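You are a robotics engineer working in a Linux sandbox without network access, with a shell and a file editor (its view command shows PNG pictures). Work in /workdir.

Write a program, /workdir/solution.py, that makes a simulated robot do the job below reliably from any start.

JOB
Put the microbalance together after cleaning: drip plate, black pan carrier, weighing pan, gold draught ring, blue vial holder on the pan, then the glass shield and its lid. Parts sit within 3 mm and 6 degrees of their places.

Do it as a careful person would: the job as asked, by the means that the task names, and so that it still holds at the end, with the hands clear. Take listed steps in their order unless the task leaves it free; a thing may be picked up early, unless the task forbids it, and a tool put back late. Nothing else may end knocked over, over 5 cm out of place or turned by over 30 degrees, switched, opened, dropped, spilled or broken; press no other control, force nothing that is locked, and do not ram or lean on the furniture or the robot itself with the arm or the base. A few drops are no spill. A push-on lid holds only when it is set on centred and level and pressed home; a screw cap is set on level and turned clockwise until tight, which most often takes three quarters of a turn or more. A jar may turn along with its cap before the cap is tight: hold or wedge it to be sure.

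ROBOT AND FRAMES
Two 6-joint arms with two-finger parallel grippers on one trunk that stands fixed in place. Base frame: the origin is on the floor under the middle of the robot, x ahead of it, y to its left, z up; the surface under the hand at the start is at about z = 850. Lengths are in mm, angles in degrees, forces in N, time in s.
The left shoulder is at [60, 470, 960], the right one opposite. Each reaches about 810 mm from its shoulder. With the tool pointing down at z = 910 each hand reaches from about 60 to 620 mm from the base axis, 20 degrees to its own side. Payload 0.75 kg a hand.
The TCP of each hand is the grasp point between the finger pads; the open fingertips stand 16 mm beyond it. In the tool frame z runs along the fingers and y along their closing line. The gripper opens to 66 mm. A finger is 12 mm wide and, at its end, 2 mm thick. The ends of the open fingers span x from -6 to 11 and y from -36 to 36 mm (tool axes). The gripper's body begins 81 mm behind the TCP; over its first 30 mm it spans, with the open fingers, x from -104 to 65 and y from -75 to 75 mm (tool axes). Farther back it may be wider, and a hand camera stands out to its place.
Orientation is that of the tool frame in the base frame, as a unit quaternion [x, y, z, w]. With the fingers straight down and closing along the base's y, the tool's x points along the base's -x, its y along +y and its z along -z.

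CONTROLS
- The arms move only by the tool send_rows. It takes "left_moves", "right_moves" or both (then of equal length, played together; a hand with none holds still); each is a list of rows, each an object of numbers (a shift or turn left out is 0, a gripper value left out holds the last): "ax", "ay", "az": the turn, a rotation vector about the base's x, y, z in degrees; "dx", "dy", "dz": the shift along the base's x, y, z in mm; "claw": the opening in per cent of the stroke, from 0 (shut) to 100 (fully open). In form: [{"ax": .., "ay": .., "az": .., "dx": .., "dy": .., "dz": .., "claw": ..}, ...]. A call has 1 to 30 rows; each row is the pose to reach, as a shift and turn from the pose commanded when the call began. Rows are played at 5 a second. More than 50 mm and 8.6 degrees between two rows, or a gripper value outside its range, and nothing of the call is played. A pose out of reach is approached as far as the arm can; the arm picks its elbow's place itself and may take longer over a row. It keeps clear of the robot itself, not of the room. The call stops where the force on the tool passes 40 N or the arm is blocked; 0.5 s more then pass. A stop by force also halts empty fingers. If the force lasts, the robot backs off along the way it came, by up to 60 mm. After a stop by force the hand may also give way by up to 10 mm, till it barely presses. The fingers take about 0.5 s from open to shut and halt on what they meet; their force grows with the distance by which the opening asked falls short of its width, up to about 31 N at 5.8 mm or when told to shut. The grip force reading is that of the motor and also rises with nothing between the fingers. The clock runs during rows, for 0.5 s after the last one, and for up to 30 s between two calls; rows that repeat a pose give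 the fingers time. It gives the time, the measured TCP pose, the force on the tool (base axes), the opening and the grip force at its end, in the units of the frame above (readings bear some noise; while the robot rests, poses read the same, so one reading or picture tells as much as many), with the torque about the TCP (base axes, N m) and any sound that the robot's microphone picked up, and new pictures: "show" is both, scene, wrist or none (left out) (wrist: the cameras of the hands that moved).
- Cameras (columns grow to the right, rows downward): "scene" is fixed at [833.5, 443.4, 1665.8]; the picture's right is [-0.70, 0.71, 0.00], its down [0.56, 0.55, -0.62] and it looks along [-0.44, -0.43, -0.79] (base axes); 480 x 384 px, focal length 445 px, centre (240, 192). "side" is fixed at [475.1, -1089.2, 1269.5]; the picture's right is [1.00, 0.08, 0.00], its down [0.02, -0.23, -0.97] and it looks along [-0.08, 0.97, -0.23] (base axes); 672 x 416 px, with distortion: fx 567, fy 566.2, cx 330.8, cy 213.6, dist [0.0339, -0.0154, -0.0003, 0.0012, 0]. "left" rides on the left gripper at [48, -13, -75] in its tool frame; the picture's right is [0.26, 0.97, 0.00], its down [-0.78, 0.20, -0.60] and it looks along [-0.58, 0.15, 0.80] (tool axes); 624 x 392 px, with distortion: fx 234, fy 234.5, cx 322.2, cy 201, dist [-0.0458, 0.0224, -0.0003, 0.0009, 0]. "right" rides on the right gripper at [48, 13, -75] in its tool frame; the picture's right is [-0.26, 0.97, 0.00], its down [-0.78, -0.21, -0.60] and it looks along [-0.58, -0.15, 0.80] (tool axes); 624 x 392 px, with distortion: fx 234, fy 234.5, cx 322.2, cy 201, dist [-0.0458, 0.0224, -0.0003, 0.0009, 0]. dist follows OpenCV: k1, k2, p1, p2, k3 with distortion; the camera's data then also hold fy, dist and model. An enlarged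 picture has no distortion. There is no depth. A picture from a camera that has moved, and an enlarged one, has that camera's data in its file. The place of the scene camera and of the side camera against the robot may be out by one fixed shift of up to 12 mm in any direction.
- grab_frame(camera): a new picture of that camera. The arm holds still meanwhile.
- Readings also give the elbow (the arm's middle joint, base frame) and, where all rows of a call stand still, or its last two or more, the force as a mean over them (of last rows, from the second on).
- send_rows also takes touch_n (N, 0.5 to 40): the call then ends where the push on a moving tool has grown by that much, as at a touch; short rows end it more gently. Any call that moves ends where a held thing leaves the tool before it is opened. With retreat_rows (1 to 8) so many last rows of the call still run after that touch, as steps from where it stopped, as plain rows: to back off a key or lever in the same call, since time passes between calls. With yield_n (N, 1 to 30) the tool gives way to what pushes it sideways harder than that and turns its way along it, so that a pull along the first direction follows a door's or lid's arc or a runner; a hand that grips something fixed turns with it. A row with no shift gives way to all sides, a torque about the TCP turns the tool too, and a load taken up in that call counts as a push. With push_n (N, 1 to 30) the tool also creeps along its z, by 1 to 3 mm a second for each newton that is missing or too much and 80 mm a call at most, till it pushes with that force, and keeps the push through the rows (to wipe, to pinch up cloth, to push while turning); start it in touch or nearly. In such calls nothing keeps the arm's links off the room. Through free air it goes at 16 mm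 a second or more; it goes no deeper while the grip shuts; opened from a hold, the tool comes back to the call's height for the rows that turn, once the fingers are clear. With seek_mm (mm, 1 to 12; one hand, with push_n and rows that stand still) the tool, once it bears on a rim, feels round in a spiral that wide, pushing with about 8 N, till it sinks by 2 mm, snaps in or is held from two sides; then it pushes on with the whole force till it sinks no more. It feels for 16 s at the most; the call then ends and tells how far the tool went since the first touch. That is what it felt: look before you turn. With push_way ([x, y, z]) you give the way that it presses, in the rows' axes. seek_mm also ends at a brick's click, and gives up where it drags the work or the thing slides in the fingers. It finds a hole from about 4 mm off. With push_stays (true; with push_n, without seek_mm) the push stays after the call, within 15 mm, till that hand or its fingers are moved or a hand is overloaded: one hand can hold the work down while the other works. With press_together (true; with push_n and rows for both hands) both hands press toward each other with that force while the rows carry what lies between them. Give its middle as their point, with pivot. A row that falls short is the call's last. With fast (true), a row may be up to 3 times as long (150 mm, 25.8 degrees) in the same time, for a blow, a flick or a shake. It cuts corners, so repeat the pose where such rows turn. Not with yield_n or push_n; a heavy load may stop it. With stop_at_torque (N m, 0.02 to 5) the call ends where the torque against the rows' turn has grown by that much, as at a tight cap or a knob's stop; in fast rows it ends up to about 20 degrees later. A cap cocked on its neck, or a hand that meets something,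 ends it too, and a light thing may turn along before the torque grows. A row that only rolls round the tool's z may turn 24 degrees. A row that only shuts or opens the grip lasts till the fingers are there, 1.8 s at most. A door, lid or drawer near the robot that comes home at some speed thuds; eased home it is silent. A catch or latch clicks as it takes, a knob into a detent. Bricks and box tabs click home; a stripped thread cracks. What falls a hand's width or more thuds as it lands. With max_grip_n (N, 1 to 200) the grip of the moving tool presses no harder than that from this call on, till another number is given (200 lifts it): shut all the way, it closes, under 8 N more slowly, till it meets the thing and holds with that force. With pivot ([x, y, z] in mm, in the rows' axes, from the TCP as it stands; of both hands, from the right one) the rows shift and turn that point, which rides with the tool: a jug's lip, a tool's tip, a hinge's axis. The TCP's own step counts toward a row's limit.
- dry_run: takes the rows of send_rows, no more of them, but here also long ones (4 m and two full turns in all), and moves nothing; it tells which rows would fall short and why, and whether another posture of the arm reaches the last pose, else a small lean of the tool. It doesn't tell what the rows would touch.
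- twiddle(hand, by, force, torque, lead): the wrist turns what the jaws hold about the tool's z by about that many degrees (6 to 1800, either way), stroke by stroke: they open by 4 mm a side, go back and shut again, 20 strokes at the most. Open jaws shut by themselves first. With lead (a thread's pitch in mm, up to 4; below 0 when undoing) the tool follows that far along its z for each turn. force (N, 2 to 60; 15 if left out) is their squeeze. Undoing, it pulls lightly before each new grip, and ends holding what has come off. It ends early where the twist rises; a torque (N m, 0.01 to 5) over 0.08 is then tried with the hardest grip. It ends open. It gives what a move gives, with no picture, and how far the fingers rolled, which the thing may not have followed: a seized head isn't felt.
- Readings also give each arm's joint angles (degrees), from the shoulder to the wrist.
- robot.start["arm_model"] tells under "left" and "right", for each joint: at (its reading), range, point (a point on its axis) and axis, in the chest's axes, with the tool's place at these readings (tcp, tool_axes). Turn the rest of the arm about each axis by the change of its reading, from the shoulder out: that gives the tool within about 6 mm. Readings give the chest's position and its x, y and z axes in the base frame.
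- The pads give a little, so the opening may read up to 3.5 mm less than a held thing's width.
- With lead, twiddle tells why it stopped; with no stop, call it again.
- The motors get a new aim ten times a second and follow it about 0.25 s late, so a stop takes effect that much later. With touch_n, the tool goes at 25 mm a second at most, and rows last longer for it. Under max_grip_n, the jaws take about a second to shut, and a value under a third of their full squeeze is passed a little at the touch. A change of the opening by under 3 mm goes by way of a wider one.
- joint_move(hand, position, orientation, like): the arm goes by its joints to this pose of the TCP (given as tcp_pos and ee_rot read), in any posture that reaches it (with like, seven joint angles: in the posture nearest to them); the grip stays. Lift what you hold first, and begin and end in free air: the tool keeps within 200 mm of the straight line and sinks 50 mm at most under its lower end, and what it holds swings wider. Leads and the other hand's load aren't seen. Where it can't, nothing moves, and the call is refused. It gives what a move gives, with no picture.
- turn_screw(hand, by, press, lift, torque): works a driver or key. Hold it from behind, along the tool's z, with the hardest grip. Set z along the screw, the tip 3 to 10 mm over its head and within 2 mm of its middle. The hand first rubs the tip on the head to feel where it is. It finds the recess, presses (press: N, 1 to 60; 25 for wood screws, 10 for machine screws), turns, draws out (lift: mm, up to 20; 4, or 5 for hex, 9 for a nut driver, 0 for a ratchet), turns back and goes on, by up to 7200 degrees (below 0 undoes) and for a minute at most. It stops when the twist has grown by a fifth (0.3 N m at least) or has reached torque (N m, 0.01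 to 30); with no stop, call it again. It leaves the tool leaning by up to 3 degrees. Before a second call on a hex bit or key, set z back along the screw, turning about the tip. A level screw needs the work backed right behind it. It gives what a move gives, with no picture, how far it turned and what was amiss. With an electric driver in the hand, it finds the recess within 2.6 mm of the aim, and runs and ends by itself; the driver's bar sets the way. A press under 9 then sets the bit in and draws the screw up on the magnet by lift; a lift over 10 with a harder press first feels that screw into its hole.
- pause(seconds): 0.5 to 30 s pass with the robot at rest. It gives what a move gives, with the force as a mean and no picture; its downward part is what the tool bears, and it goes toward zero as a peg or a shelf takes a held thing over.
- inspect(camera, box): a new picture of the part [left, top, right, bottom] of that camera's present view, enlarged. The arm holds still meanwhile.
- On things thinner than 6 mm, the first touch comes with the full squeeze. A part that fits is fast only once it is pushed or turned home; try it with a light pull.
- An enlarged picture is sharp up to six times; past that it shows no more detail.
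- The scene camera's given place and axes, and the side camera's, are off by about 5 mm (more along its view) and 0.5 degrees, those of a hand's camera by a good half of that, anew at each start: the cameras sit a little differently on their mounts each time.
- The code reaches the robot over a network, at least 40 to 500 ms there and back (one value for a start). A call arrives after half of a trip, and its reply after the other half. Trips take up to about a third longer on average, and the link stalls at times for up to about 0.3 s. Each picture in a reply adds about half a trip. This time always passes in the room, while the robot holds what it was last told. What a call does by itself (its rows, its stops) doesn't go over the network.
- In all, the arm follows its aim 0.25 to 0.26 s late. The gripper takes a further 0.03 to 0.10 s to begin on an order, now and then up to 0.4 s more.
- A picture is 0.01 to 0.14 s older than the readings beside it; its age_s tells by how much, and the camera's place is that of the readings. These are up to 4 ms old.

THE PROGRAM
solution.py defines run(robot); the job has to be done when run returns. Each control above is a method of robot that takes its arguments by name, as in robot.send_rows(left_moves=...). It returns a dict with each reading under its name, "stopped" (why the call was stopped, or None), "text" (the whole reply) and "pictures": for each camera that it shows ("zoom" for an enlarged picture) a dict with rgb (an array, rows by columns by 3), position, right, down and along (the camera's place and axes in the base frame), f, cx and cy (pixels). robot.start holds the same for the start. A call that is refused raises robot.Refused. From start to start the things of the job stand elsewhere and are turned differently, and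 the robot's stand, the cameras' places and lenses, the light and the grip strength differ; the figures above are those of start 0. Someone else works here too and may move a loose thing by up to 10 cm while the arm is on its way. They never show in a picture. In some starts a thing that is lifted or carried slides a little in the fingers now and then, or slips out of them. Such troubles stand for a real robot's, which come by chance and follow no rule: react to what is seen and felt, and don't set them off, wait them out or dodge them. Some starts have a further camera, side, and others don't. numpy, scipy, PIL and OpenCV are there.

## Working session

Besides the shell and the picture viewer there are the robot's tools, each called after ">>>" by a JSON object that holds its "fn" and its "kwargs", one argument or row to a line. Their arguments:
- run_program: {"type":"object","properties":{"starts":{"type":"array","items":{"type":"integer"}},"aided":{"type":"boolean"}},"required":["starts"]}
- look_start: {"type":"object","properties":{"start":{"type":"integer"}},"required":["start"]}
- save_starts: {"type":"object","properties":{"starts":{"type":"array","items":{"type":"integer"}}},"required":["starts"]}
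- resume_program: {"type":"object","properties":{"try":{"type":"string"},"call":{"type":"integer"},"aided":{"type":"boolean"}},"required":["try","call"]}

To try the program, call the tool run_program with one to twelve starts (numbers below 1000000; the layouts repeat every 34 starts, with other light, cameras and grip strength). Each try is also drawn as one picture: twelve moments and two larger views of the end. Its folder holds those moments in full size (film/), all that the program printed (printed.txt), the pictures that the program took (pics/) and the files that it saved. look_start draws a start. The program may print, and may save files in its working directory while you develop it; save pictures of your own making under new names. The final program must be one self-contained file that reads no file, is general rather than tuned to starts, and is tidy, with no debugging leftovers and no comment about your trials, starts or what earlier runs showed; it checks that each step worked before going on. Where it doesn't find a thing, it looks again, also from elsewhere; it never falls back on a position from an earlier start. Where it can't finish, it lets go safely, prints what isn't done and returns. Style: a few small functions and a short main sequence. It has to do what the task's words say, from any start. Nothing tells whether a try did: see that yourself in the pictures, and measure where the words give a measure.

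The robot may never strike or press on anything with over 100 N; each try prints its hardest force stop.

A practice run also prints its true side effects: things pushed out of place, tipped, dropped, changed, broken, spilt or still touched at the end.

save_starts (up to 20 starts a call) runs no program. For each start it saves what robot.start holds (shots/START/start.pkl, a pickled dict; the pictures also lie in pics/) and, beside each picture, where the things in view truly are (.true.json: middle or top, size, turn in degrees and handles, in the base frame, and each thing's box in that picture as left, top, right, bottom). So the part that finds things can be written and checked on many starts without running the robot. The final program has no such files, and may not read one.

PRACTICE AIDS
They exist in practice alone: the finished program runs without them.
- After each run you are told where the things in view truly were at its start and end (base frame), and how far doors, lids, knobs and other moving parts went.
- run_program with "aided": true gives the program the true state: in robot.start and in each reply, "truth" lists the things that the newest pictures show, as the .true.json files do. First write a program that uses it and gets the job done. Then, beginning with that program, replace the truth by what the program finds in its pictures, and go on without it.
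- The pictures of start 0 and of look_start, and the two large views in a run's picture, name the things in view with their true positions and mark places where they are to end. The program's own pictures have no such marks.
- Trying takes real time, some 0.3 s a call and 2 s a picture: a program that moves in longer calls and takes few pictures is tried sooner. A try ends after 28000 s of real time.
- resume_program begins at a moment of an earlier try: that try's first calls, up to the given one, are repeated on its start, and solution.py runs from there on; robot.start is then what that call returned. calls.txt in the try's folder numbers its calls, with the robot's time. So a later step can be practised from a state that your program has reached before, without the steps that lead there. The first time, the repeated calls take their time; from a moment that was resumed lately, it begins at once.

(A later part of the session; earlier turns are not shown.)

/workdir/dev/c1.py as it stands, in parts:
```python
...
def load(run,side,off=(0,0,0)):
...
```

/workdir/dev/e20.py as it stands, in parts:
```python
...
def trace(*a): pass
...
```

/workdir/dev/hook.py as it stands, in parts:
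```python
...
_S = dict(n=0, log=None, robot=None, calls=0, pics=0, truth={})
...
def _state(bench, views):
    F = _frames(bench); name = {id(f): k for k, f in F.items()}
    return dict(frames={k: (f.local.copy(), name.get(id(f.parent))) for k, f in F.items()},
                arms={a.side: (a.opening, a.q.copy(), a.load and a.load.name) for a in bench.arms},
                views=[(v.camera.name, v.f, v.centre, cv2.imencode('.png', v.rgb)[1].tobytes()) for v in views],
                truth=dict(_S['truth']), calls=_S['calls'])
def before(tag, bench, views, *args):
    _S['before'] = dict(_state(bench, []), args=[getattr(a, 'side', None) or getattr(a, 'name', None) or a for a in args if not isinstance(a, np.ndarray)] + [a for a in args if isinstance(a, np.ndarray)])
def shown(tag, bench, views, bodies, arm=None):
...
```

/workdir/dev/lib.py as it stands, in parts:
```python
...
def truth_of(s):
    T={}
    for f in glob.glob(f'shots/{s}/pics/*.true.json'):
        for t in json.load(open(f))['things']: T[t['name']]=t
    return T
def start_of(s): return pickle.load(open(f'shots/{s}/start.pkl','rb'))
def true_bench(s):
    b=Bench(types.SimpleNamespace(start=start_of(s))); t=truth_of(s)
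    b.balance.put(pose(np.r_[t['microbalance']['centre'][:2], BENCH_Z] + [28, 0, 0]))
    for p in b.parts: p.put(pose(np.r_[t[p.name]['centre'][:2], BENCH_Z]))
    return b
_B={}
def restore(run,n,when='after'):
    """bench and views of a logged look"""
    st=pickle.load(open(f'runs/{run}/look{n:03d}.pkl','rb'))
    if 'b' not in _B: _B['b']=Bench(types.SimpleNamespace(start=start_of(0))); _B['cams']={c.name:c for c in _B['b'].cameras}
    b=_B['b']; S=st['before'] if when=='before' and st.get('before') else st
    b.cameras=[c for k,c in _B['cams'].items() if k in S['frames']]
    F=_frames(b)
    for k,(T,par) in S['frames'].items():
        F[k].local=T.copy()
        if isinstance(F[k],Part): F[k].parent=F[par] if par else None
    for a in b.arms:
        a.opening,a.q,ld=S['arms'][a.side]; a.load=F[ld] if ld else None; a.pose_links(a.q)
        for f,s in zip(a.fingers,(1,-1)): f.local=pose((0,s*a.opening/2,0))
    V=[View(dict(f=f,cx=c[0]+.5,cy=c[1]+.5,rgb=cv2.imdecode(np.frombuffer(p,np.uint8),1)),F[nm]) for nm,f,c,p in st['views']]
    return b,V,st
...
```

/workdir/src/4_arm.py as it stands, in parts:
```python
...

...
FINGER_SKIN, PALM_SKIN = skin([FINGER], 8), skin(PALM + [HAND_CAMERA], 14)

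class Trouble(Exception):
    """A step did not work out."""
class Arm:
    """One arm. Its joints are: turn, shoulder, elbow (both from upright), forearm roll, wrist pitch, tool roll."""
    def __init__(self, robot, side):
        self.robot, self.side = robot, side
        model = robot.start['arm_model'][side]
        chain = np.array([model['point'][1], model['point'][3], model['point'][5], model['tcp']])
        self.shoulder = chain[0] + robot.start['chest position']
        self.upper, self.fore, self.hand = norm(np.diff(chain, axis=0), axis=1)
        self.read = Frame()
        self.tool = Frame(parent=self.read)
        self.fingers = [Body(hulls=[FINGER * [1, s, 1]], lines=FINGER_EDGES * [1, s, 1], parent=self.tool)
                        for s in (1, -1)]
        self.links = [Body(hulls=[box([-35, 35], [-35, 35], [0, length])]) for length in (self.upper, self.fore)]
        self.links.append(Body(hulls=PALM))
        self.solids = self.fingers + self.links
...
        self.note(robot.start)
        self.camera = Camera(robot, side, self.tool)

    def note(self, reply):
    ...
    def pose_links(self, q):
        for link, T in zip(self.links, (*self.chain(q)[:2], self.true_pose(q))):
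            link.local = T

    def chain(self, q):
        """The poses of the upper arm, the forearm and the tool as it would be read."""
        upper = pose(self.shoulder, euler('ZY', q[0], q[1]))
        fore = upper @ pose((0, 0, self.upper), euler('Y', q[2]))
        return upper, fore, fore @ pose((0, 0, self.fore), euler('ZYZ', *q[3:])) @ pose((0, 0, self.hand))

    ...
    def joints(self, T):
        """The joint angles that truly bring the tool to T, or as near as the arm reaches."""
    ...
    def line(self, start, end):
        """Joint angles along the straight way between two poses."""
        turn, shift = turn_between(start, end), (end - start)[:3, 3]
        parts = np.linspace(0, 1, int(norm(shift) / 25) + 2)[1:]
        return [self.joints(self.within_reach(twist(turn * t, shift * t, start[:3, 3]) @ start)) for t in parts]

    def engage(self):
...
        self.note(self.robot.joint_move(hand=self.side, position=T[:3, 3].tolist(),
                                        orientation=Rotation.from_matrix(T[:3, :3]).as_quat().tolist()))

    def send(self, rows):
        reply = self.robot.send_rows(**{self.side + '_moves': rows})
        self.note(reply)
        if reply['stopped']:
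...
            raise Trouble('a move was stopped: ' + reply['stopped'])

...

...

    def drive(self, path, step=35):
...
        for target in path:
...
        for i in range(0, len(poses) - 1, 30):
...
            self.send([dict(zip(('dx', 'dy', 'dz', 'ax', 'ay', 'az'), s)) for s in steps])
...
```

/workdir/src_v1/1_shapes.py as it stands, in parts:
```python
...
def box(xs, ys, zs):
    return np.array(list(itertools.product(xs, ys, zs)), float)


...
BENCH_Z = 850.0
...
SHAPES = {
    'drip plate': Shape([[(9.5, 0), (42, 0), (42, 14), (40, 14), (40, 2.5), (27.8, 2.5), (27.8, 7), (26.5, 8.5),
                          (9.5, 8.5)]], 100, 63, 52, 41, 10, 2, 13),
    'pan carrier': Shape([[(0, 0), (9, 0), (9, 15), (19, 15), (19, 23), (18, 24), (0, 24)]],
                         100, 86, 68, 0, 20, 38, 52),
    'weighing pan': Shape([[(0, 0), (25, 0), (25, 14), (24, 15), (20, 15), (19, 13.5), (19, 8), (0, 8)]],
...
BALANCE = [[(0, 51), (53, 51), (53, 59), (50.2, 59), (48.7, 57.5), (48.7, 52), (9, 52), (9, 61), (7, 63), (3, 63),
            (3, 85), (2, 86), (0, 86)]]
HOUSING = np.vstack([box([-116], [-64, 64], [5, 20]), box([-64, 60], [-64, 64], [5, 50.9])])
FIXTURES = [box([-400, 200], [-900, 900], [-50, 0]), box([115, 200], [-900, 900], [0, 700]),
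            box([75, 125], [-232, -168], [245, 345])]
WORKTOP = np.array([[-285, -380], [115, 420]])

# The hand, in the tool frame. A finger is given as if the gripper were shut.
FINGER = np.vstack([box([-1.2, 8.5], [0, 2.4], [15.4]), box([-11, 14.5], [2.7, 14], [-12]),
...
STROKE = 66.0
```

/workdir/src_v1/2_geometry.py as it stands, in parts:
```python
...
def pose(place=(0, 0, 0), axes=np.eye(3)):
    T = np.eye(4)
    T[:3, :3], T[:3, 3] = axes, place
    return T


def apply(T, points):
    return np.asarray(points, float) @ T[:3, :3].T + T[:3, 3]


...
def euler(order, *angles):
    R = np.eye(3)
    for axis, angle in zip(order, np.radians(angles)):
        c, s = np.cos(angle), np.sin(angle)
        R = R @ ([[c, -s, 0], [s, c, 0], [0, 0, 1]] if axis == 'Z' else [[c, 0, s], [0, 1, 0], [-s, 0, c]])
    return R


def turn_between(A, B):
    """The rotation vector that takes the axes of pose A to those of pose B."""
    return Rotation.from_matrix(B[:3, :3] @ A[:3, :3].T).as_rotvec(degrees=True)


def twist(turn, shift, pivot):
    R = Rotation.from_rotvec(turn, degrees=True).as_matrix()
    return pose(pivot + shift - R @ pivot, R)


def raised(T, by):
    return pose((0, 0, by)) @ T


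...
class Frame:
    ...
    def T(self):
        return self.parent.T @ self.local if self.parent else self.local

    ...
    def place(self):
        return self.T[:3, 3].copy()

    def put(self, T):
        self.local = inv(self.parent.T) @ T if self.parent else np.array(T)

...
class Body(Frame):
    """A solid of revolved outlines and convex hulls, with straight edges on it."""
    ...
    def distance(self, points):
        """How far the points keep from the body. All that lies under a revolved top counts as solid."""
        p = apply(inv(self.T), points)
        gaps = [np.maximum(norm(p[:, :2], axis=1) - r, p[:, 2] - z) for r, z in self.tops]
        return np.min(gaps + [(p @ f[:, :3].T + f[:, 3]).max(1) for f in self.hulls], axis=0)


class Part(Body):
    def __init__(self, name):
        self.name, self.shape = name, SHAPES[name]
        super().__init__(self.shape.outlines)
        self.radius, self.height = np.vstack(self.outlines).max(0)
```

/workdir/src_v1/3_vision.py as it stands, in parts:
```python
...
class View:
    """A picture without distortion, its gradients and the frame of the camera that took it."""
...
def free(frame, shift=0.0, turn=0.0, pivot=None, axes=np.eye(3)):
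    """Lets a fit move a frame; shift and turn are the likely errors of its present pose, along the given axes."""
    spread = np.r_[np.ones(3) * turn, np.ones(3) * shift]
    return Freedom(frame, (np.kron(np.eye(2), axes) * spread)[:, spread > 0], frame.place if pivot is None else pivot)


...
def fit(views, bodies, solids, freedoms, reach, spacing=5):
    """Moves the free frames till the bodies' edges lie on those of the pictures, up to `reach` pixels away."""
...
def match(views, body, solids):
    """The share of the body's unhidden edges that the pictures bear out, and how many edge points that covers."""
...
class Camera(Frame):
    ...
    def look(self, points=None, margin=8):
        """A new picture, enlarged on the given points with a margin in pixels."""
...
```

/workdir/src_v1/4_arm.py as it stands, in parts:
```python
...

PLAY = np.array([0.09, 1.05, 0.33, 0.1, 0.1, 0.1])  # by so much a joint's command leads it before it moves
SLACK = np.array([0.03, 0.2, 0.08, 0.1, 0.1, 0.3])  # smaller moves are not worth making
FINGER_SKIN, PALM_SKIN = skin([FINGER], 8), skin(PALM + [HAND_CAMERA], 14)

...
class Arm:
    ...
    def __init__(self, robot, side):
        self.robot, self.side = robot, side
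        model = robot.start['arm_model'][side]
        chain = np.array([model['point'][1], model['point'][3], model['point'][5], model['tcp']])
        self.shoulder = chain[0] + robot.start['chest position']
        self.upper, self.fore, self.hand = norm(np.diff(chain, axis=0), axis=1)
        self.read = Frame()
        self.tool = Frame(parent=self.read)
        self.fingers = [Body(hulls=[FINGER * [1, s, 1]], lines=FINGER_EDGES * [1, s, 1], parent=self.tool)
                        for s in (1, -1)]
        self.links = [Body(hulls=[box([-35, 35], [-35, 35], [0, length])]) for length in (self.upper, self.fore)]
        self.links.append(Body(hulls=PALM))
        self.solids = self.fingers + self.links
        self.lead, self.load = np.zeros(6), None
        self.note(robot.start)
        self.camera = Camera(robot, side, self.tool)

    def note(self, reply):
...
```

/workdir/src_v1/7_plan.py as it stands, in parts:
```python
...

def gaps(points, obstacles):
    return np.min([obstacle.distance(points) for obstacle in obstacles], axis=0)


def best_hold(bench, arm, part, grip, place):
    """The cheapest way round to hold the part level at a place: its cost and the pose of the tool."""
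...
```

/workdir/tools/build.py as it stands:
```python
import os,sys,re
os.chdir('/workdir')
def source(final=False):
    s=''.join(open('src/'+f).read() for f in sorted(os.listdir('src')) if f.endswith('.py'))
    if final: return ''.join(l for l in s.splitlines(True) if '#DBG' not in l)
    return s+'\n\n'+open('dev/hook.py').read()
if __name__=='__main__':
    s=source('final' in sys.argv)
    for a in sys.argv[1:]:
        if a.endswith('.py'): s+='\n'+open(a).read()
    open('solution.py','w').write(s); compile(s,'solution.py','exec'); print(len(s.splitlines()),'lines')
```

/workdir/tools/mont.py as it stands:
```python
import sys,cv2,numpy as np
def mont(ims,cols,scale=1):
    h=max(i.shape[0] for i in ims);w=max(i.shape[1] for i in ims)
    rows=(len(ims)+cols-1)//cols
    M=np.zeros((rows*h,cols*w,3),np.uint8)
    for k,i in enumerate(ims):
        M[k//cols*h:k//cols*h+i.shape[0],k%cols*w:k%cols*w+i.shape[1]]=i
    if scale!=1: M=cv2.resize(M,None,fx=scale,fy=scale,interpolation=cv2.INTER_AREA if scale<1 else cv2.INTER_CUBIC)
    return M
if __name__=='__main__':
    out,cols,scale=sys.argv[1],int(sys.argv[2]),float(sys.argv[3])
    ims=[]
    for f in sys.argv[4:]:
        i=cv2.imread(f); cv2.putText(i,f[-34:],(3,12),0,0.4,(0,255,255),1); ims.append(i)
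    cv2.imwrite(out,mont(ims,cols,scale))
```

View /workdir/view/a.png

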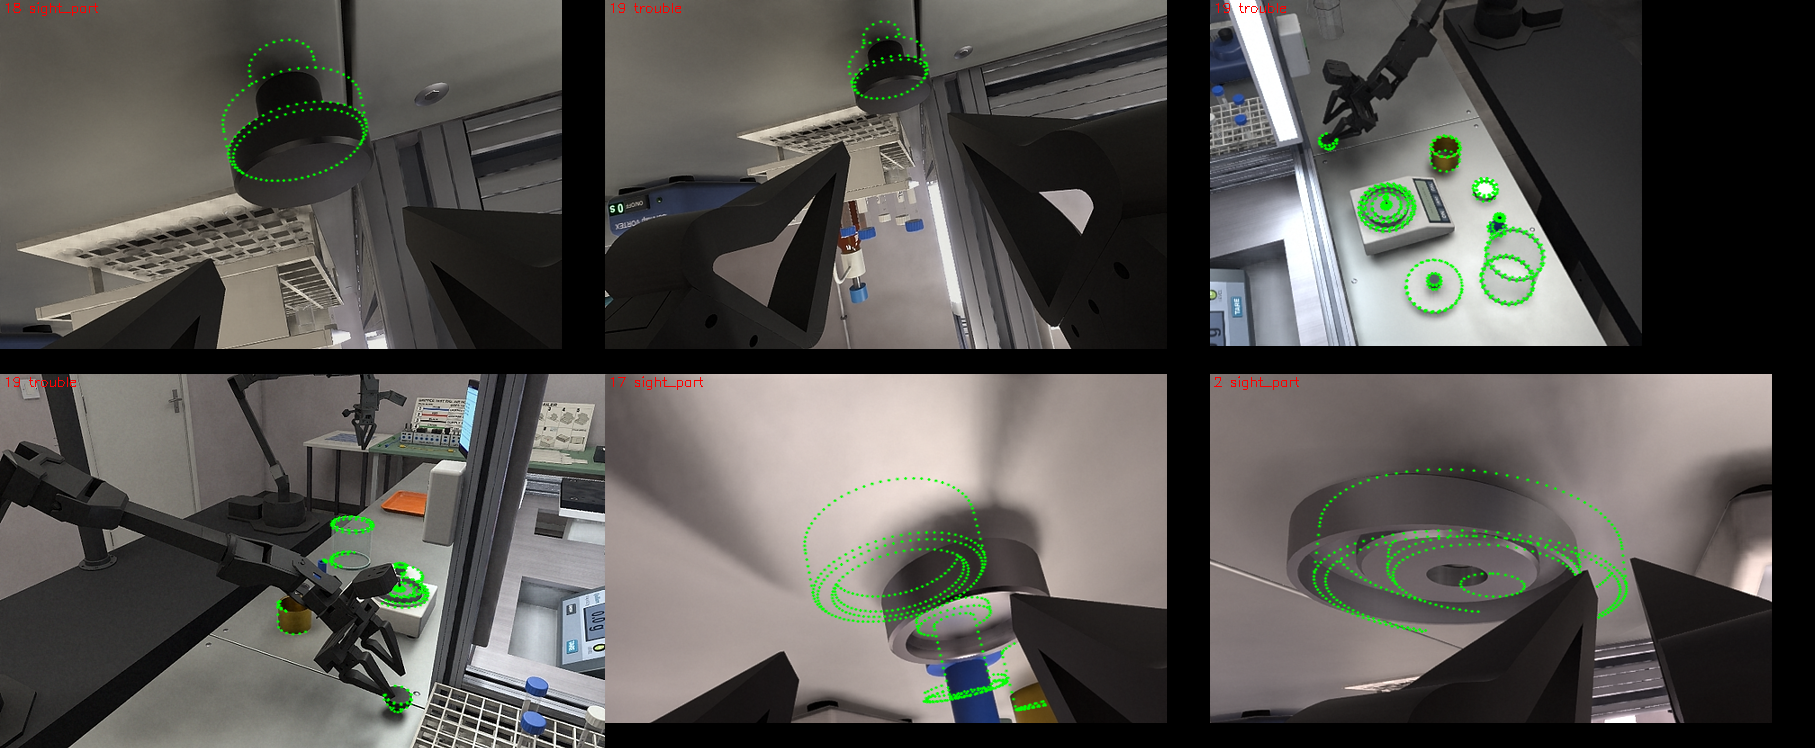

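```bash
cd /workdir && python - <<'EOF'
s=open('src/4_arm.py').read()
s=s.replace('''PLAY = np.array([0.09, 1.05, 0.33, 0.1, 0.1, 0.1])  # by so much a joint's command leads it before it moves
SLACK = np.array([0.03, 0.2, 0.08, 0.1, 0.1, 0.3])  # smaller moves are not worth making
''','''SLACK = np.array([0.03, 0.15, 0.08, 0.1, 0.1, 0.3])  # smaller moves of the joints are not worth making
''')
s=s.replace('''        self.lead, self.load = np.zeros(6), None
        self.note(robot.start)
        self.camera = Camera(robot, side, self.tool)
''','''        self.aim, self.trim, self.load = None, np.zeros(6), None
        self.note(robot.start)
        self.camera = Camera(robot, side, self.tool)
''')
a=s.index('    def send(self'); 
s=s[:a]+'''    def engage(self):
        """Gives the arm a known command, from which its rows count."""
        self.aim, T = self.q, self.read.T
        self.note(self.robot.joint_move(hand=self.side, position=T[:3, 3].tolist(),
                                        orientation=Rotation.from_matrix(T[:3, :3]).as_quat().tolist()))

    def send(self, rows):
        reply = self.robot.send_rows(**{self.side + '_moves': rows})
        self.note(reply)
        if reply['stopped']:
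            self.aim, self.trim = self.q, np.zeros(6)
            raise Trouble('a move was stopped: ' + reply['stopped'])

    def led(self, q, sense):
        """The command that moves the joints to q in the given sense, against their sag and friction."""
        weight = (self.upper * np.sin(np.radians(q[1])) + self.fore * np.sin(np.radians(q[1] + q[2]))) / 600
        sag = np.array([0, -1.95 * weight, -0.35, 0, -0.15, 0])
        return q + self.trim + sag + sense * [0.12, 0.25 + 1.25 * weight, 0.38, 0.1, 0.15, 0.1]

    def ramp(self, a, b, step):
        """Tool poses from one set of joint angles to another, at most `step` mm and 7 degrees apart."""
        poses = [self.chain(q)[2] for q in np.linspace(a, b, 5)]
        count = max(max(norm((B - A)[:3, 3]) / step, norm(turn_between(A, B)) / 7) for A, B in zip(poses, poses[1:]))
        return [self.chain(q)[2] for q in np.linspace(a, b, int(4 * count) + 2)[1:]]

    def drive(self, path, step=35):
        """Takes the joints through the path. Before a joint turns back, its play is taken up."""
        poses, q = [self.chain(self.aim)[2]], self.q
        for target in path:
            sense = np.sign(target - q) * (abs(target - q) > SLACK)
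            if abs(self.led(q, sense) - self.aim).max() > 0.45:
                poses += self.ramp(self.aim, self.led(q, sense), 20)
                self.aim = self.led(q, sense)
            poses += self.ramp(self.aim, self.led(target, sense), step)
            self.aim, q = self.led(target, sense), target
        poses += poses[-1:] * 3
        for i in range(0, len(poses) - 1, 30):
            steps = [np.r_[(T - poses[i])[:3, 3], turn_between(poses[i], T)].tolist() for T in poses[i + 1:i + 31]]
            self.send([dict(zip(('dx', 'dy', 'dz', 'ax', 'ay', 'az'), s)) for s in steps])
        trace('      joints', sense.astype(int), (q - self.q).round(2).tolist())  #DBG
        self.trim = (self.trim + 0.6 * (q - self.q).clip(-0.5, 0.5)).clip(-0.7, 0.7)

    def miss(self, goal, point):
        return apply(goal, point) - apply(self.tool.T, point)

    def shift(self, goal, point, give=0.9, step=10):
        """One straight move that brings a point of the tool to where the goal pose has it.

        The shoulder is the coarsest joint. It is kept still where a lean of up to `give` makes up for that.
        """
        trace('  shift', self.miss(goal, point), round(norm(turn_between(self.tool.T, goal)), 1))  #DBG
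        axis, pivot = euler('Z', self.q[0])[:, 1], apply(goal, point)
        q = min((self.joints(twist(axis * a, 0, pivot) @ goal) for a in np.linspace(-give, give, 41)),
                key=lambda q: abs(q[1] - self.q[1]))
        self.drive([q] if abs(q[1] - self.q[1]) < SLACK[1] else self.line(self.tool.T, goal), step)
        trace('    left', self.miss(goal, point))  #DBG

    def home_in(self, goal, point, across):
        """Corrects the tool's pose till the point is that near to its goal sideways."""
        for tries in range(9):
            miss, turn = self.miss(goal, point), norm(turn_between(self.tool.T, goal))
            if norm(miss[:2]) < across * max(1, tries / 4) and abs(miss[2]) < 2.5 and turn < 2:
                return
            self.shift(goal, point)
        raise Trouble('the %s hand does not come to its goal' % self.side)

    def lower(self, goal, point, stride):
        """Goes straight down to the goal in strides, each correcting the last, and ends early where it is held up."""
        stalls = 0
        while self.miss(goal, point)[2] < -0.9 and stalls < 2:
            height = -self.miss(goal, point)[2]
            drop = min(height, stride, 2 + height / 2)
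            self.shift(raised(goal, height - drop), point, give=2, step=4)
            stalls = stalls + 1 if height + self.miss(goal, point)[2] < 0.35 * drop else 0

    def jaws(self, opening):
        self.send([{'claw': float(np.clip(100 * opening / STROKE, 0, 100))}] * 3)
'''
open('src/4_arm.py','w').write(s)
EOF
cat dev/t_det.py; python - <<'EOF'
exec(open('/workdir/dev/lib.py').read())
for s in range(40):
    P=start_of(s)['pictures']; t=truth_of(s)['microbalance']['centre']
    if s<14: print(s,'side' in P,np.array(P['scene']['position'])-t,P['scene']['f'],np.array(P['side']['position'])-t if 'side' in P else '')
print(sum('side' in start_of(s)['pictures'] for s in range(40)))
EOF
```

```text
exec(open('/workdir/dev/lib.py').read())
np.set_printoptions(precision=2)
cv2.setNumThreads(1)
for s in range(int(sys.argv[1]),int(sys.argv[2])):
    b=true_bench(s); t0=time.time(); out=[]
    for body in [b.balance]+b.parts:
        corner,tiles=(np.array([330,-300]),(2,4)) if body is b.balance else (b.balance.place[:2]+WORKTOP[0],(2,4))
        X,Y=np.meshgrid(corner[0]+CELL*np.arange(tiles[0]*TILE),corner[1]+CELL*np.arange(tiles[1]*TILE))
        near=np.hypot(X-body.place[0],Y-body.place[1])<40
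        other=np.any([np.hypot(X-o.place[0],Y-o.place[1])<(60 if o is b.balance else o.radius+10) for o in [b.balance]+b.parts if o is not body],axis=0)
        o=[]
        for c in b.cameras:
            v=votes(c.first,body,corner,tiles); o.append('%2.0f/%2.0f/%2.0f'%(100*v[near].max(),100*v[~near&other].max(),100*v[~near&~other].max()))
        out.append(' '.join(o))
    print('%2d'%s,' | '.join(out),'%.0fs'%(time.time()-t0),flush=True)
0 True [278.5 353.4 772.8] 445.3 [  -79.9 -1179.2   376.5]
1 True [359.1 168.1 738.4] 437.9 [ 186.9 1008.9  479.8]
2 True [462.5  86.1 700.7] 514.1 [407.7 577.7 345.8]
3 True [-698.9   12.2  909.9] 421.7 [311.4 573.1 463.6]
4 True [481.1 182.2 647.7] 476.4 [-189.3 -752.3  394.3]
5 True [328.9 573.1 580.8] 499.0 [ 118.4 -722.5  362.7]
6 True [301.  439.7 691.9] 527.5 [904.9 152.  625.5]
7 True [726.4 479.4 739.1] 527.5 [ -78.  -778.2  329. ]
8 True [289.9 551.4 555.8] 527.5 [-337.7  718.6  469.3]
9 True [224.9 339.2 774.5] 512.6 [ 116.8 -749.8  386.4]
10 True [402.5 510.3 585.2] 527.5 [  -29.  -1100.1   569.5]
11 True [396.6 200.8 607.7] 477.4 [  244.4 -1010.2   464.2]
12 True [421.8 100.8 773.4] 500.6 [ -9.9 804.  467.1]
13 True [318.1 484.2 666.5] 522.4 [-293.4 -790.2  419.9]
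40
```

```bash
cd /workdir && cat > src/5_search.py <<'EOF'
# ---------------------------------------------------------------- searching

CELL, TILE = 2, 100  # a search map's cells in mm, and the cells along a tile that shares one template


def doubled(x, y):
    """A direction without its sign, as the cosine and sine of twice its angle."""
    return np.stack([x * x - y * y, 2 * x * y], -1)


def votes(view, body, corner, tiles, blur):
    """A map of how well the picture's edges agree with the body, were it shifted level to each cell."""
    field = doubled(view.gx, view.gy).mean(2)
    field = cv2.GaussianBlur(field / (norm(field, axis=2, keepdims=True) + (4 * view.noise) ** 2), (0, 0), blur)
    lens = np.array([[view.f, 0, view.centre[0]], [0, view.f, view.centre[1]], [0, 0, 1]]) @ inv(view.camera.T)[:3]
    total, was = np.zeros((tiles[1] * TILE, tiles[0] * TILE), np.float32), body.T
    for i, j in itertools.product(*map(range, tiles)):
        origin = np.r_[corner + CELL * TILE * np.array([i, j]), was[2, 3]]
        body.put(pose(origin + [CELL * TILE / 2, CELL * TILE / 2, 0], was[:3, :3]))
        edges = view.edges(body, [body], 3 + 2 * blur, framed=False)
        tile = total[j * TILE:(j + 1) * TILE, i * TILE:(i + 1) * TILE]
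        for point, normal in zip(edges.points - body.place + origin, np.float32(doubled(*edges.normals.T))):
            warp = lens @ np.array([[CELL, 0, point[0]], [0, CELL, point[1]], [0, 0, point[2]], [0, 0, 1]])
            seen = cv2.warpPerspective(field, warp, (TILE, TILE), flags=cv2.WARP_INVERSE_MAP | cv2.INTER_LINEAR)
            tile += seen @ normal
        tile /= len(edges.points) + 10
    body.put(was)
    return total


def likely_places(views, body, low, high, blur=0.5, allowed=None, count=3):
    """The places between two corners that the pictures speak most for: by all cameras together, then by each."""
    tiles, maps = np.ceil((high - low) / (CELL * TILE) - 1e-6).astype(int), {}
    corner = (low + high - tiles * CELL * TILE) / 2
    for view in views:
        maps[view.camera] = np.maximum(maps.get(view.camera, 0), votes(view, body, corner, tiles, blur))
    maps = list(maps.values())
    cells = np.indices(maps[0].shape)[::-1].reshape(2, -1).T * CELL + corner
    cells = np.c_[cells, np.full(len(cells), body.place[2])]
    inside = ((cells[:, :2] >= low) & (cells[:, :2] <= high)).all(1) & (allowed(cells) if allowed else True)
    together = [sum(m + 3 * cv2.dilate(m, np.ones((5, 5))) for m in maps)] if len(maps) > 1 else []
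    places = []
    for total in together + maps:
        peaks = np.flatnonzero(inside & (total == cv2.dilate(total, np.ones((9, 9)))).ravel())
        for i in peaks[np.argsort(-total.ravel()[peaks])[:count]]:
            places += [cells[i]] * all(norm(cells[i] - place) > 6 for place in places)
    return places


def best_of(frames, guesses, refine, least, enough=0.55):
    """Refines one guess after another from the same beginning, and leaves the frames as the best one had them.

    Tells whether any scored the least that is asked; if none did, the frames are as before.
    """
    def restore(state):
        for frame, local in zip(frames, state):
            frame.local = local

    beginning = [frame.local for frame in frames]
    best = (least, beginning)
    for guess in guesses:
        restore(beginning)
        score = refine(guess)
        trace('    guess', guess if np.size(guess) < 5 else guess[:3, 3], round(score, 2))  #DBG
        if score > best[0]:
            best = (score, [frame.local for frame in frames])
        if score > enough:
            break
    restore(best[1])
    return best[1] is not beginning


EOF
cat > src/6_bench.py <<'EOF'
# ---------------------------------------------------------------- seeing the bench

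SURE = 0.4  # the share of its edges by which a body counts as seen


class Bench:
    """All that is known about the room: the arms, the cameras, the balance and the parts."""

    def __init__(self, robot):
        self.arms = [Arm(robot, side) for side in ('left', 'right')]
        self.cameras = [Camera(robot, name) for name in ('scene', 'side') if name in robot.start['pictures']]
        self.balance = Body(BALANCE, [HOUSING])
        self.room = Body(hulls=FIXTURES, parent=self.balance)
        self.parts = [Part(name) for name in SHAPES]
        self.found = []
        for arm in self.arms:
            fit([arm.camera.first], arm.fingers, [], [free(arm.camera, 3, 0.2)], reach=25, spacing=3)

    def resting(self, but=None):
        return [body for body in self.found if body is not but and not body.parent]

    def solids(self, also=None):
        return list({*self.found, *filter(None, [also]), *(solid for arm in self.arms for solid in arm.solids)})

    def seat(self, part):
        return self.balance.place + [0, 0, part.shape.seat]

    def overview(self):
        """Enlarged pictures of the right, middle and left of the worktop from each fixed camera."""
        (x0, y0), (x1, y1) = WORKTOP
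        cuts = np.linspace(y0, y1, 4)
        return [camera.look(apply(self.balance.T, box([x0, x1], [a, b], [0, 80])), 10)
                for camera in self.cameras for a, b in zip(cuts, cuts[1:])]

    def credit(self, views, body):
        """How well the pictures bear a body out, where it may be hidden from a camera by something unknown."""
        solids = self.solids(body)
        each = [match([v for v in views if v.camera is camera], body, solids)[0] for camera in {v.camera for v in views}]
        return 0.4 * match(views, body, solids)[0] + 0.6 * max(each)

    def find_balance(self, views):
        def refine(place):
            self.balance.put(pose(place))
            for view in views:
                fit([view], [self.balance], solids, [free(view.camera, 8, 0.5)], 18, spacing=3)
            return match(views, self.balance, solids)[0]

        self.balance.put(pose((0, 0, BENCH_Z)))
        solids, places = self.solids(self.balance), likely_places(views, self.balance, *WITHIN_REACH)
        if not best_of([self.balance, *self.cameras], places, refine, 0.33, 0.45):
            raise Trouble('the balance is not to be seen')
        self.found.append(self.balance)

    def find_part(self, views, part):
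        """Searches the worktop for a part that stands on its foot."""
        def vacant(places):
            return gaps(places + [0, 0, 6], self.resting(but=part)) > 0.8 * part.outlines[0][:, 0].max() - 10

        def refine(place):
            part.put(pose(place))
            fit(views, [part], self.solids(part), [free(part, (3, 3, 0))], 8, spacing=4)
            return self.credit(views, part)

        part.put(pose((0, 0, BENCH_Z)))
        places = likely_places(views, part, *(WORKTOP + self.balance.place[:2]), allowed=vacant)
        if best_of([part], places, refine, SURE):
            self.found.append(part)

    def calibrate(self, views):
        """Fits the fixed cameras and all that has been found to each other."""
        bodies = self.resting()
        freedoms = [free(camera, 4, 0.4) for camera in self.cameras] + [free(b, (2, 2, 0)) for b in bodies[1:]]
        fit(views, bodies, self.solids(), freedoms, 10)

    def update(self, views):
        """Checks that the loose parts are where they were, and searches for the others, the plainest first."""
        loose = sorted((part for part in self.parts if not part.home), key=lambda part: -part.radius - part.height)
        for part in loose:
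            if part in self.found and self.credit(views, part) < SURE:
                self.found.remove(part)
        for part in loose:
            if part not in self.found:
                trace('  search', part.name)  #DBG
                self.find_part(views, part)
                self.calibrate([view for view in views if view.camera in self.cameras])
        shown('update', self, views, self.found)  #DBG


EOF
python - <<'EOF'
import re
s=open('/workdir/src/1_shapes.py').read()
s=s.replace("WORKTOP = np.array([[-285, -380], [115, 420]])\n","WORKTOP = np.array([[-285, -380], [115, 420]])\nWITHIN_REACH = np.array([[330, -350], [730, 450]])  # in the base frame: where the balance is looked for\n")
open('/workdir/src/1_shapes.py','w').write(s)
s=open('/workdir/src/2_geometry.py').read()
s=s.replace("        self.radius, self.height = np.vstack(self.outlines).max(0)\n","""        self.radius, self.height = np.vstack(self.outlines).max(0)
        self.home = False


def gaps(points, obstacles):
    return np.min([obstacle.distance(points) for obstacle in obstacles], axis=0)
""")
open('/workdir/src/2_geometry.py','w').write(s)
s=open('/workdir/src/7_plan.py').read()
s=s.replace('''def gaps(points, obstacles):
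    return np.min([obstacle.distance(points) for obstacle in obstacles], axis=0)


''','')
open('/workdir/src/7_plan.py','w').write(s)
s=open('/workdir/dev/lib.py').read()
s=s.replace("    for p in b.parts: p.put(pose(np.r_[t[p.name]['centre'][:2], BENCH_Z]))\n","    for p in b.parts: p.put(pose(np.r_[t[p.name]['centre'][:2], BENCH_Z]))\n    b.found=[b.balance]+b.parts\n")
s=s.replace("    V=[View(dict(f=f","    b.found=[F[k] for k in S['found']] if 'found' in S else [b.balance]+b.parts\n    for p in b.parts: p.home=p.name in S.get('home',[])\n    V=[View(dict(f=f")
open('/workdir/dev/lib.py','w').write(s)
s=open('/workdir/dev/hook.py').read()
s=s.replace("truth=dict(_S['truth']), calls=_S['calls'])","truth=dict(_S['truth']), calls=_S['calls'], found=[name[id(b)] for b in bench.found], home=[p.name for p in bench.parts if p.home])")
open('/workdir/dev/hook.py','w').write(s)
EOF
cat > dev/t_sur.py <<'EOF'
exec(open('/workdir/dev/lib.py').read())
cv2.setNumThreads(1)
mode=sys.argv[1]; shown=lambda *a:None
G=[]
def trace(*a):
    if 'guess' in a[0]: G.append(a[1:])
    if 'search' in a[0]: G.append(a[1])
for s in map(int,sys.argv[2:]):
    t0=time.time(); G.clear(); t=truth_of(s); b=Bench(types.SimpleNamespace(start=start_of(s)))
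    if 'o' in mode: b.cameras=b.cameras[:1]
    if 's' in mode: b.cameras=b.cameras[1:]
    try: b.find_balance([c.first for c in b.cameras])
    except Trouble as e: print(s,e,G); continue
    off=b.balance.place[:2]-t['microbalance']['centre'][:2]-[28,0]; out='%d off %s %s'%(s,off,[g[1] for g in G]); G.clear()
    V=[c.first for c in b.cameras]
    if 'z' in mode:
        st=pickle.load(open(f'runs/009_start{s}/look001.pkl','rb')); C={c.name:c for c in b.cameras}
        V=[View(dict(f=f,cx=c[0]+.5,cy=c[1]+.5,rgb=cv2.imdecode(np.frombuffer(p,np.uint8),1)),C[nm]) for nm,f,c,p in st['views'] if nm in C]
        for a in b.arms: a.pose_links(st['arms'][a.side][1]); a.read.local=st['frames'][a.side+'.read'][0]
    b.calibrate(V); b.update(V)
    sc={}
    for g in G:
        if isinstance(g,str): k=g; sc[k]=[]
        else: sc[k].append(g)
    for p in b.parts:
        tr=np.r_[t[p.name]['centre'][:2]+off,850]; e=norm(p.place-tr)
        wrong=max([x for pl,x in sc[p.name] if norm(pl-tr)>15]+[0])
        out+=' | %s %s %.2f (%.2f)'%(p.name.split()[1][:4],'%.1f'%e if p in b.found else 'MISS',b.credit(V,p) if p in b.found else 0,wrong)+('!!' if e>6 else '')
    print(out,'%.0fs'%(time.time()-t0),flush=True)
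EOF
(python dev/t_sur.py z 0 3 9 15 17 21 26 32 > /tmp/a.txt 2>&1 &  python dev/t_sur.py zo 0 3 9 15 17 21 26 32 > /tmp/b.txt 2>&1; wait); cat /tmp/a.txt /tmp/b.txt
```

```text
0 off [-3.  4.] [0.58] | plat 1.0 0.66 (0.00) | carr 1.1 0.66 (0.00) | pan 0.6 0.59 (0.00) | ring 0.4 0.70 (0.00) | hold 0.2 0.64 (0.00) | shie 0.4 0.66 (0.00) | lid 0.6 0.66 (0.00) 33s
3 off [3. 4.] [0.54] | plat 0.5 0.61 (0.00) | carr 1.3 0.75 (0.00) | pan 1.1 0.62 (0.00) | ring 0.5 0.65 (0.00) | hold 0.8 0.67 (0.00) | shie 1.6 0.69 (0.00) | lid 1.5 0.65 (0.00) 34s
9 off [-5. -6.] [0.6] | plat 0.9 0.72 (0.00) | carr 0.7 0.80 (0.00) | pan 1.3 0.66 (0.00) | ring 0.9 0.71 (0.00) | hold 1.1 0.69 (0.00) | shie 0.5 0.78 (0.00) | lid 1.2 0.70 (0.00) 36s
15 off [-1. -4.] [0.55] | plat 0.9 0.65 (0.00) | carr 1.7 0.73 (0.00) | pan 0.4 0.62 (0.00) | ring 0.9 0.63 (0.00) | hold 0.8 0.66 (0.00) | shie 0.8 0.69 (0.00) | lid 0.7 0.68 (0.00) 30s
17 off [-7. -6.] [0.57] | plat 1.0 0.69 (0.00) | carr 1.4 0.75 (0.00) | pan 1.3 0.69 (0.00) | ring 0.6 0.71 (0.00) | hold 1.0 0.74 (0.00) | shie 1.0 0.80 (0.00) | lid 0.2 0.69 (0.00) 26s
21 off [-1.  4.] [0.56] | plat 0.8 0.64 (0.00) | carr 0.2 0.78 (0.00) | pan 0.4 0.64 (0.00) | ring 0.7 0.74 (0.00) | hold 0.7 0.66 (0.00) | shie 0.9 0.74 (0.00) | lid 0.8 0.64 (0.00) 24s
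26 off [ 5. 10.] [0.55] | plat 1.5 0.66 (0.00) | carr 0.7 0.75 (0.00) | pan 1.1 0.66 (0.00) | ring 1.0 0.70 (0.00) | hold 1.1 0.71 (0.00) | shie 1.6 0.83 (0.00) | lid 1.2 0.67 (0.00) 29s
32 off [-9.  4.] [0.57] | plat 0.5 0.70 (0.00) | carr 0.6 0.75 (0.00) | pan 1.2 0.63 (0.00) | ring 0.7 0.68 (0.00) | hold 1.2 0.65 (0.00) | shie 1.3 0.75 (0.00) | lid 0.7 0.72 (0.00) 25s
0 off [-5.  0.] [0.57] | plat 0.2 0.66 (0.00) | carr 4.1 0.69 (0.00) | pan 2.3 0.59 (0.00) | ring 2.2 0.67 (0.00) | hold 2.3 0.65 (0.00) | shie 4.7 0.64 (0.00) | lid 1.5 0.59 (0.00) 13s
3 off [5. 6.] [0.5] | plat 0.7 0.43 (0.18) | carr 1.0 0.75 (0.00) | pan 1.0 0.61 (0.00) | ring 1.4 0.56 (0.00) | hold 0.2 0.58 (0.00) | shie 3.2 0.54 (0.19) | lid 1.2 0.68 (0.00) 15s
9 off [-11. -12.] [0.59] | plat 0.2 0.67 (0.00) | carr 2.1 0.81 (0.00) | pan 0.8 0.65 (0.00) | ring 2.0 0.67 (0.00) | hold 1.3 0.66 (0.00) | shie 4.9 0.65 (0.00) | lid 0.9 0.67 (0.00) 14s
15 off [ 1. -6.] [0.49] | plat 2.3 0.59 (0.00) | carr 4.8 0.70 (0.00) | pan 3.8 0.62 (0.00) | ring 3.4 0.52 (0.40) | hold 2.6 0.63 (0.00) | shie 0.9 0.51 (0.20) | lid 2.2 0.61 (0.00) 19s
17 off [ -5. -10.] [0.6] | plat 1.5 0.71 (0.00) | carr 2.0 0.76 (0.00) | pan 1.9 0.72 (0.00) | ring 1.1 0.72 (0.00) | hold 1.7 0.76 (0.00) | shie 2.1 0.84 (0.00) | lid 1.0 0.71 (0.00) 16s
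21 off [ 5. 12.] [0.61] | plat 1.0 0.64 (0.00) | carr 0.4 0.79 (0.00) | pan 1.1 0.66 (0.00) | ring 1.3 0.75 (0.00) | hold 0.7 0.68 (0.00) | shie 1.6 0.64 (0.00) | lid 1.5 0.64 (0.00) 16s
26 off [ 7. 22.] [0.59] | plat 2.1 0.66 (0.00) | carr 1.3 0.75 (0.00) | pan 2.0 0.67 (0.00) | ring 1.4 0.72 (0.00) | hold 1.5 0.72 (0.00) | shie 2.3 0.68 (0.00) | lid 1.3 0.63 (0.00) 15s
32 off [-15.   2.] [0.58] | plat 1.2 0.64 (0.00) | carr 3.1 0.75 (0.00) | pan 3.2 0.64 (0.00) | ring 2.5 0.67 (0.00) | hold 2.8 0.63 (0.00) | shie 3.4 0.70 (0.00) | lid 1.4 0.63 (0.00) 17s
```

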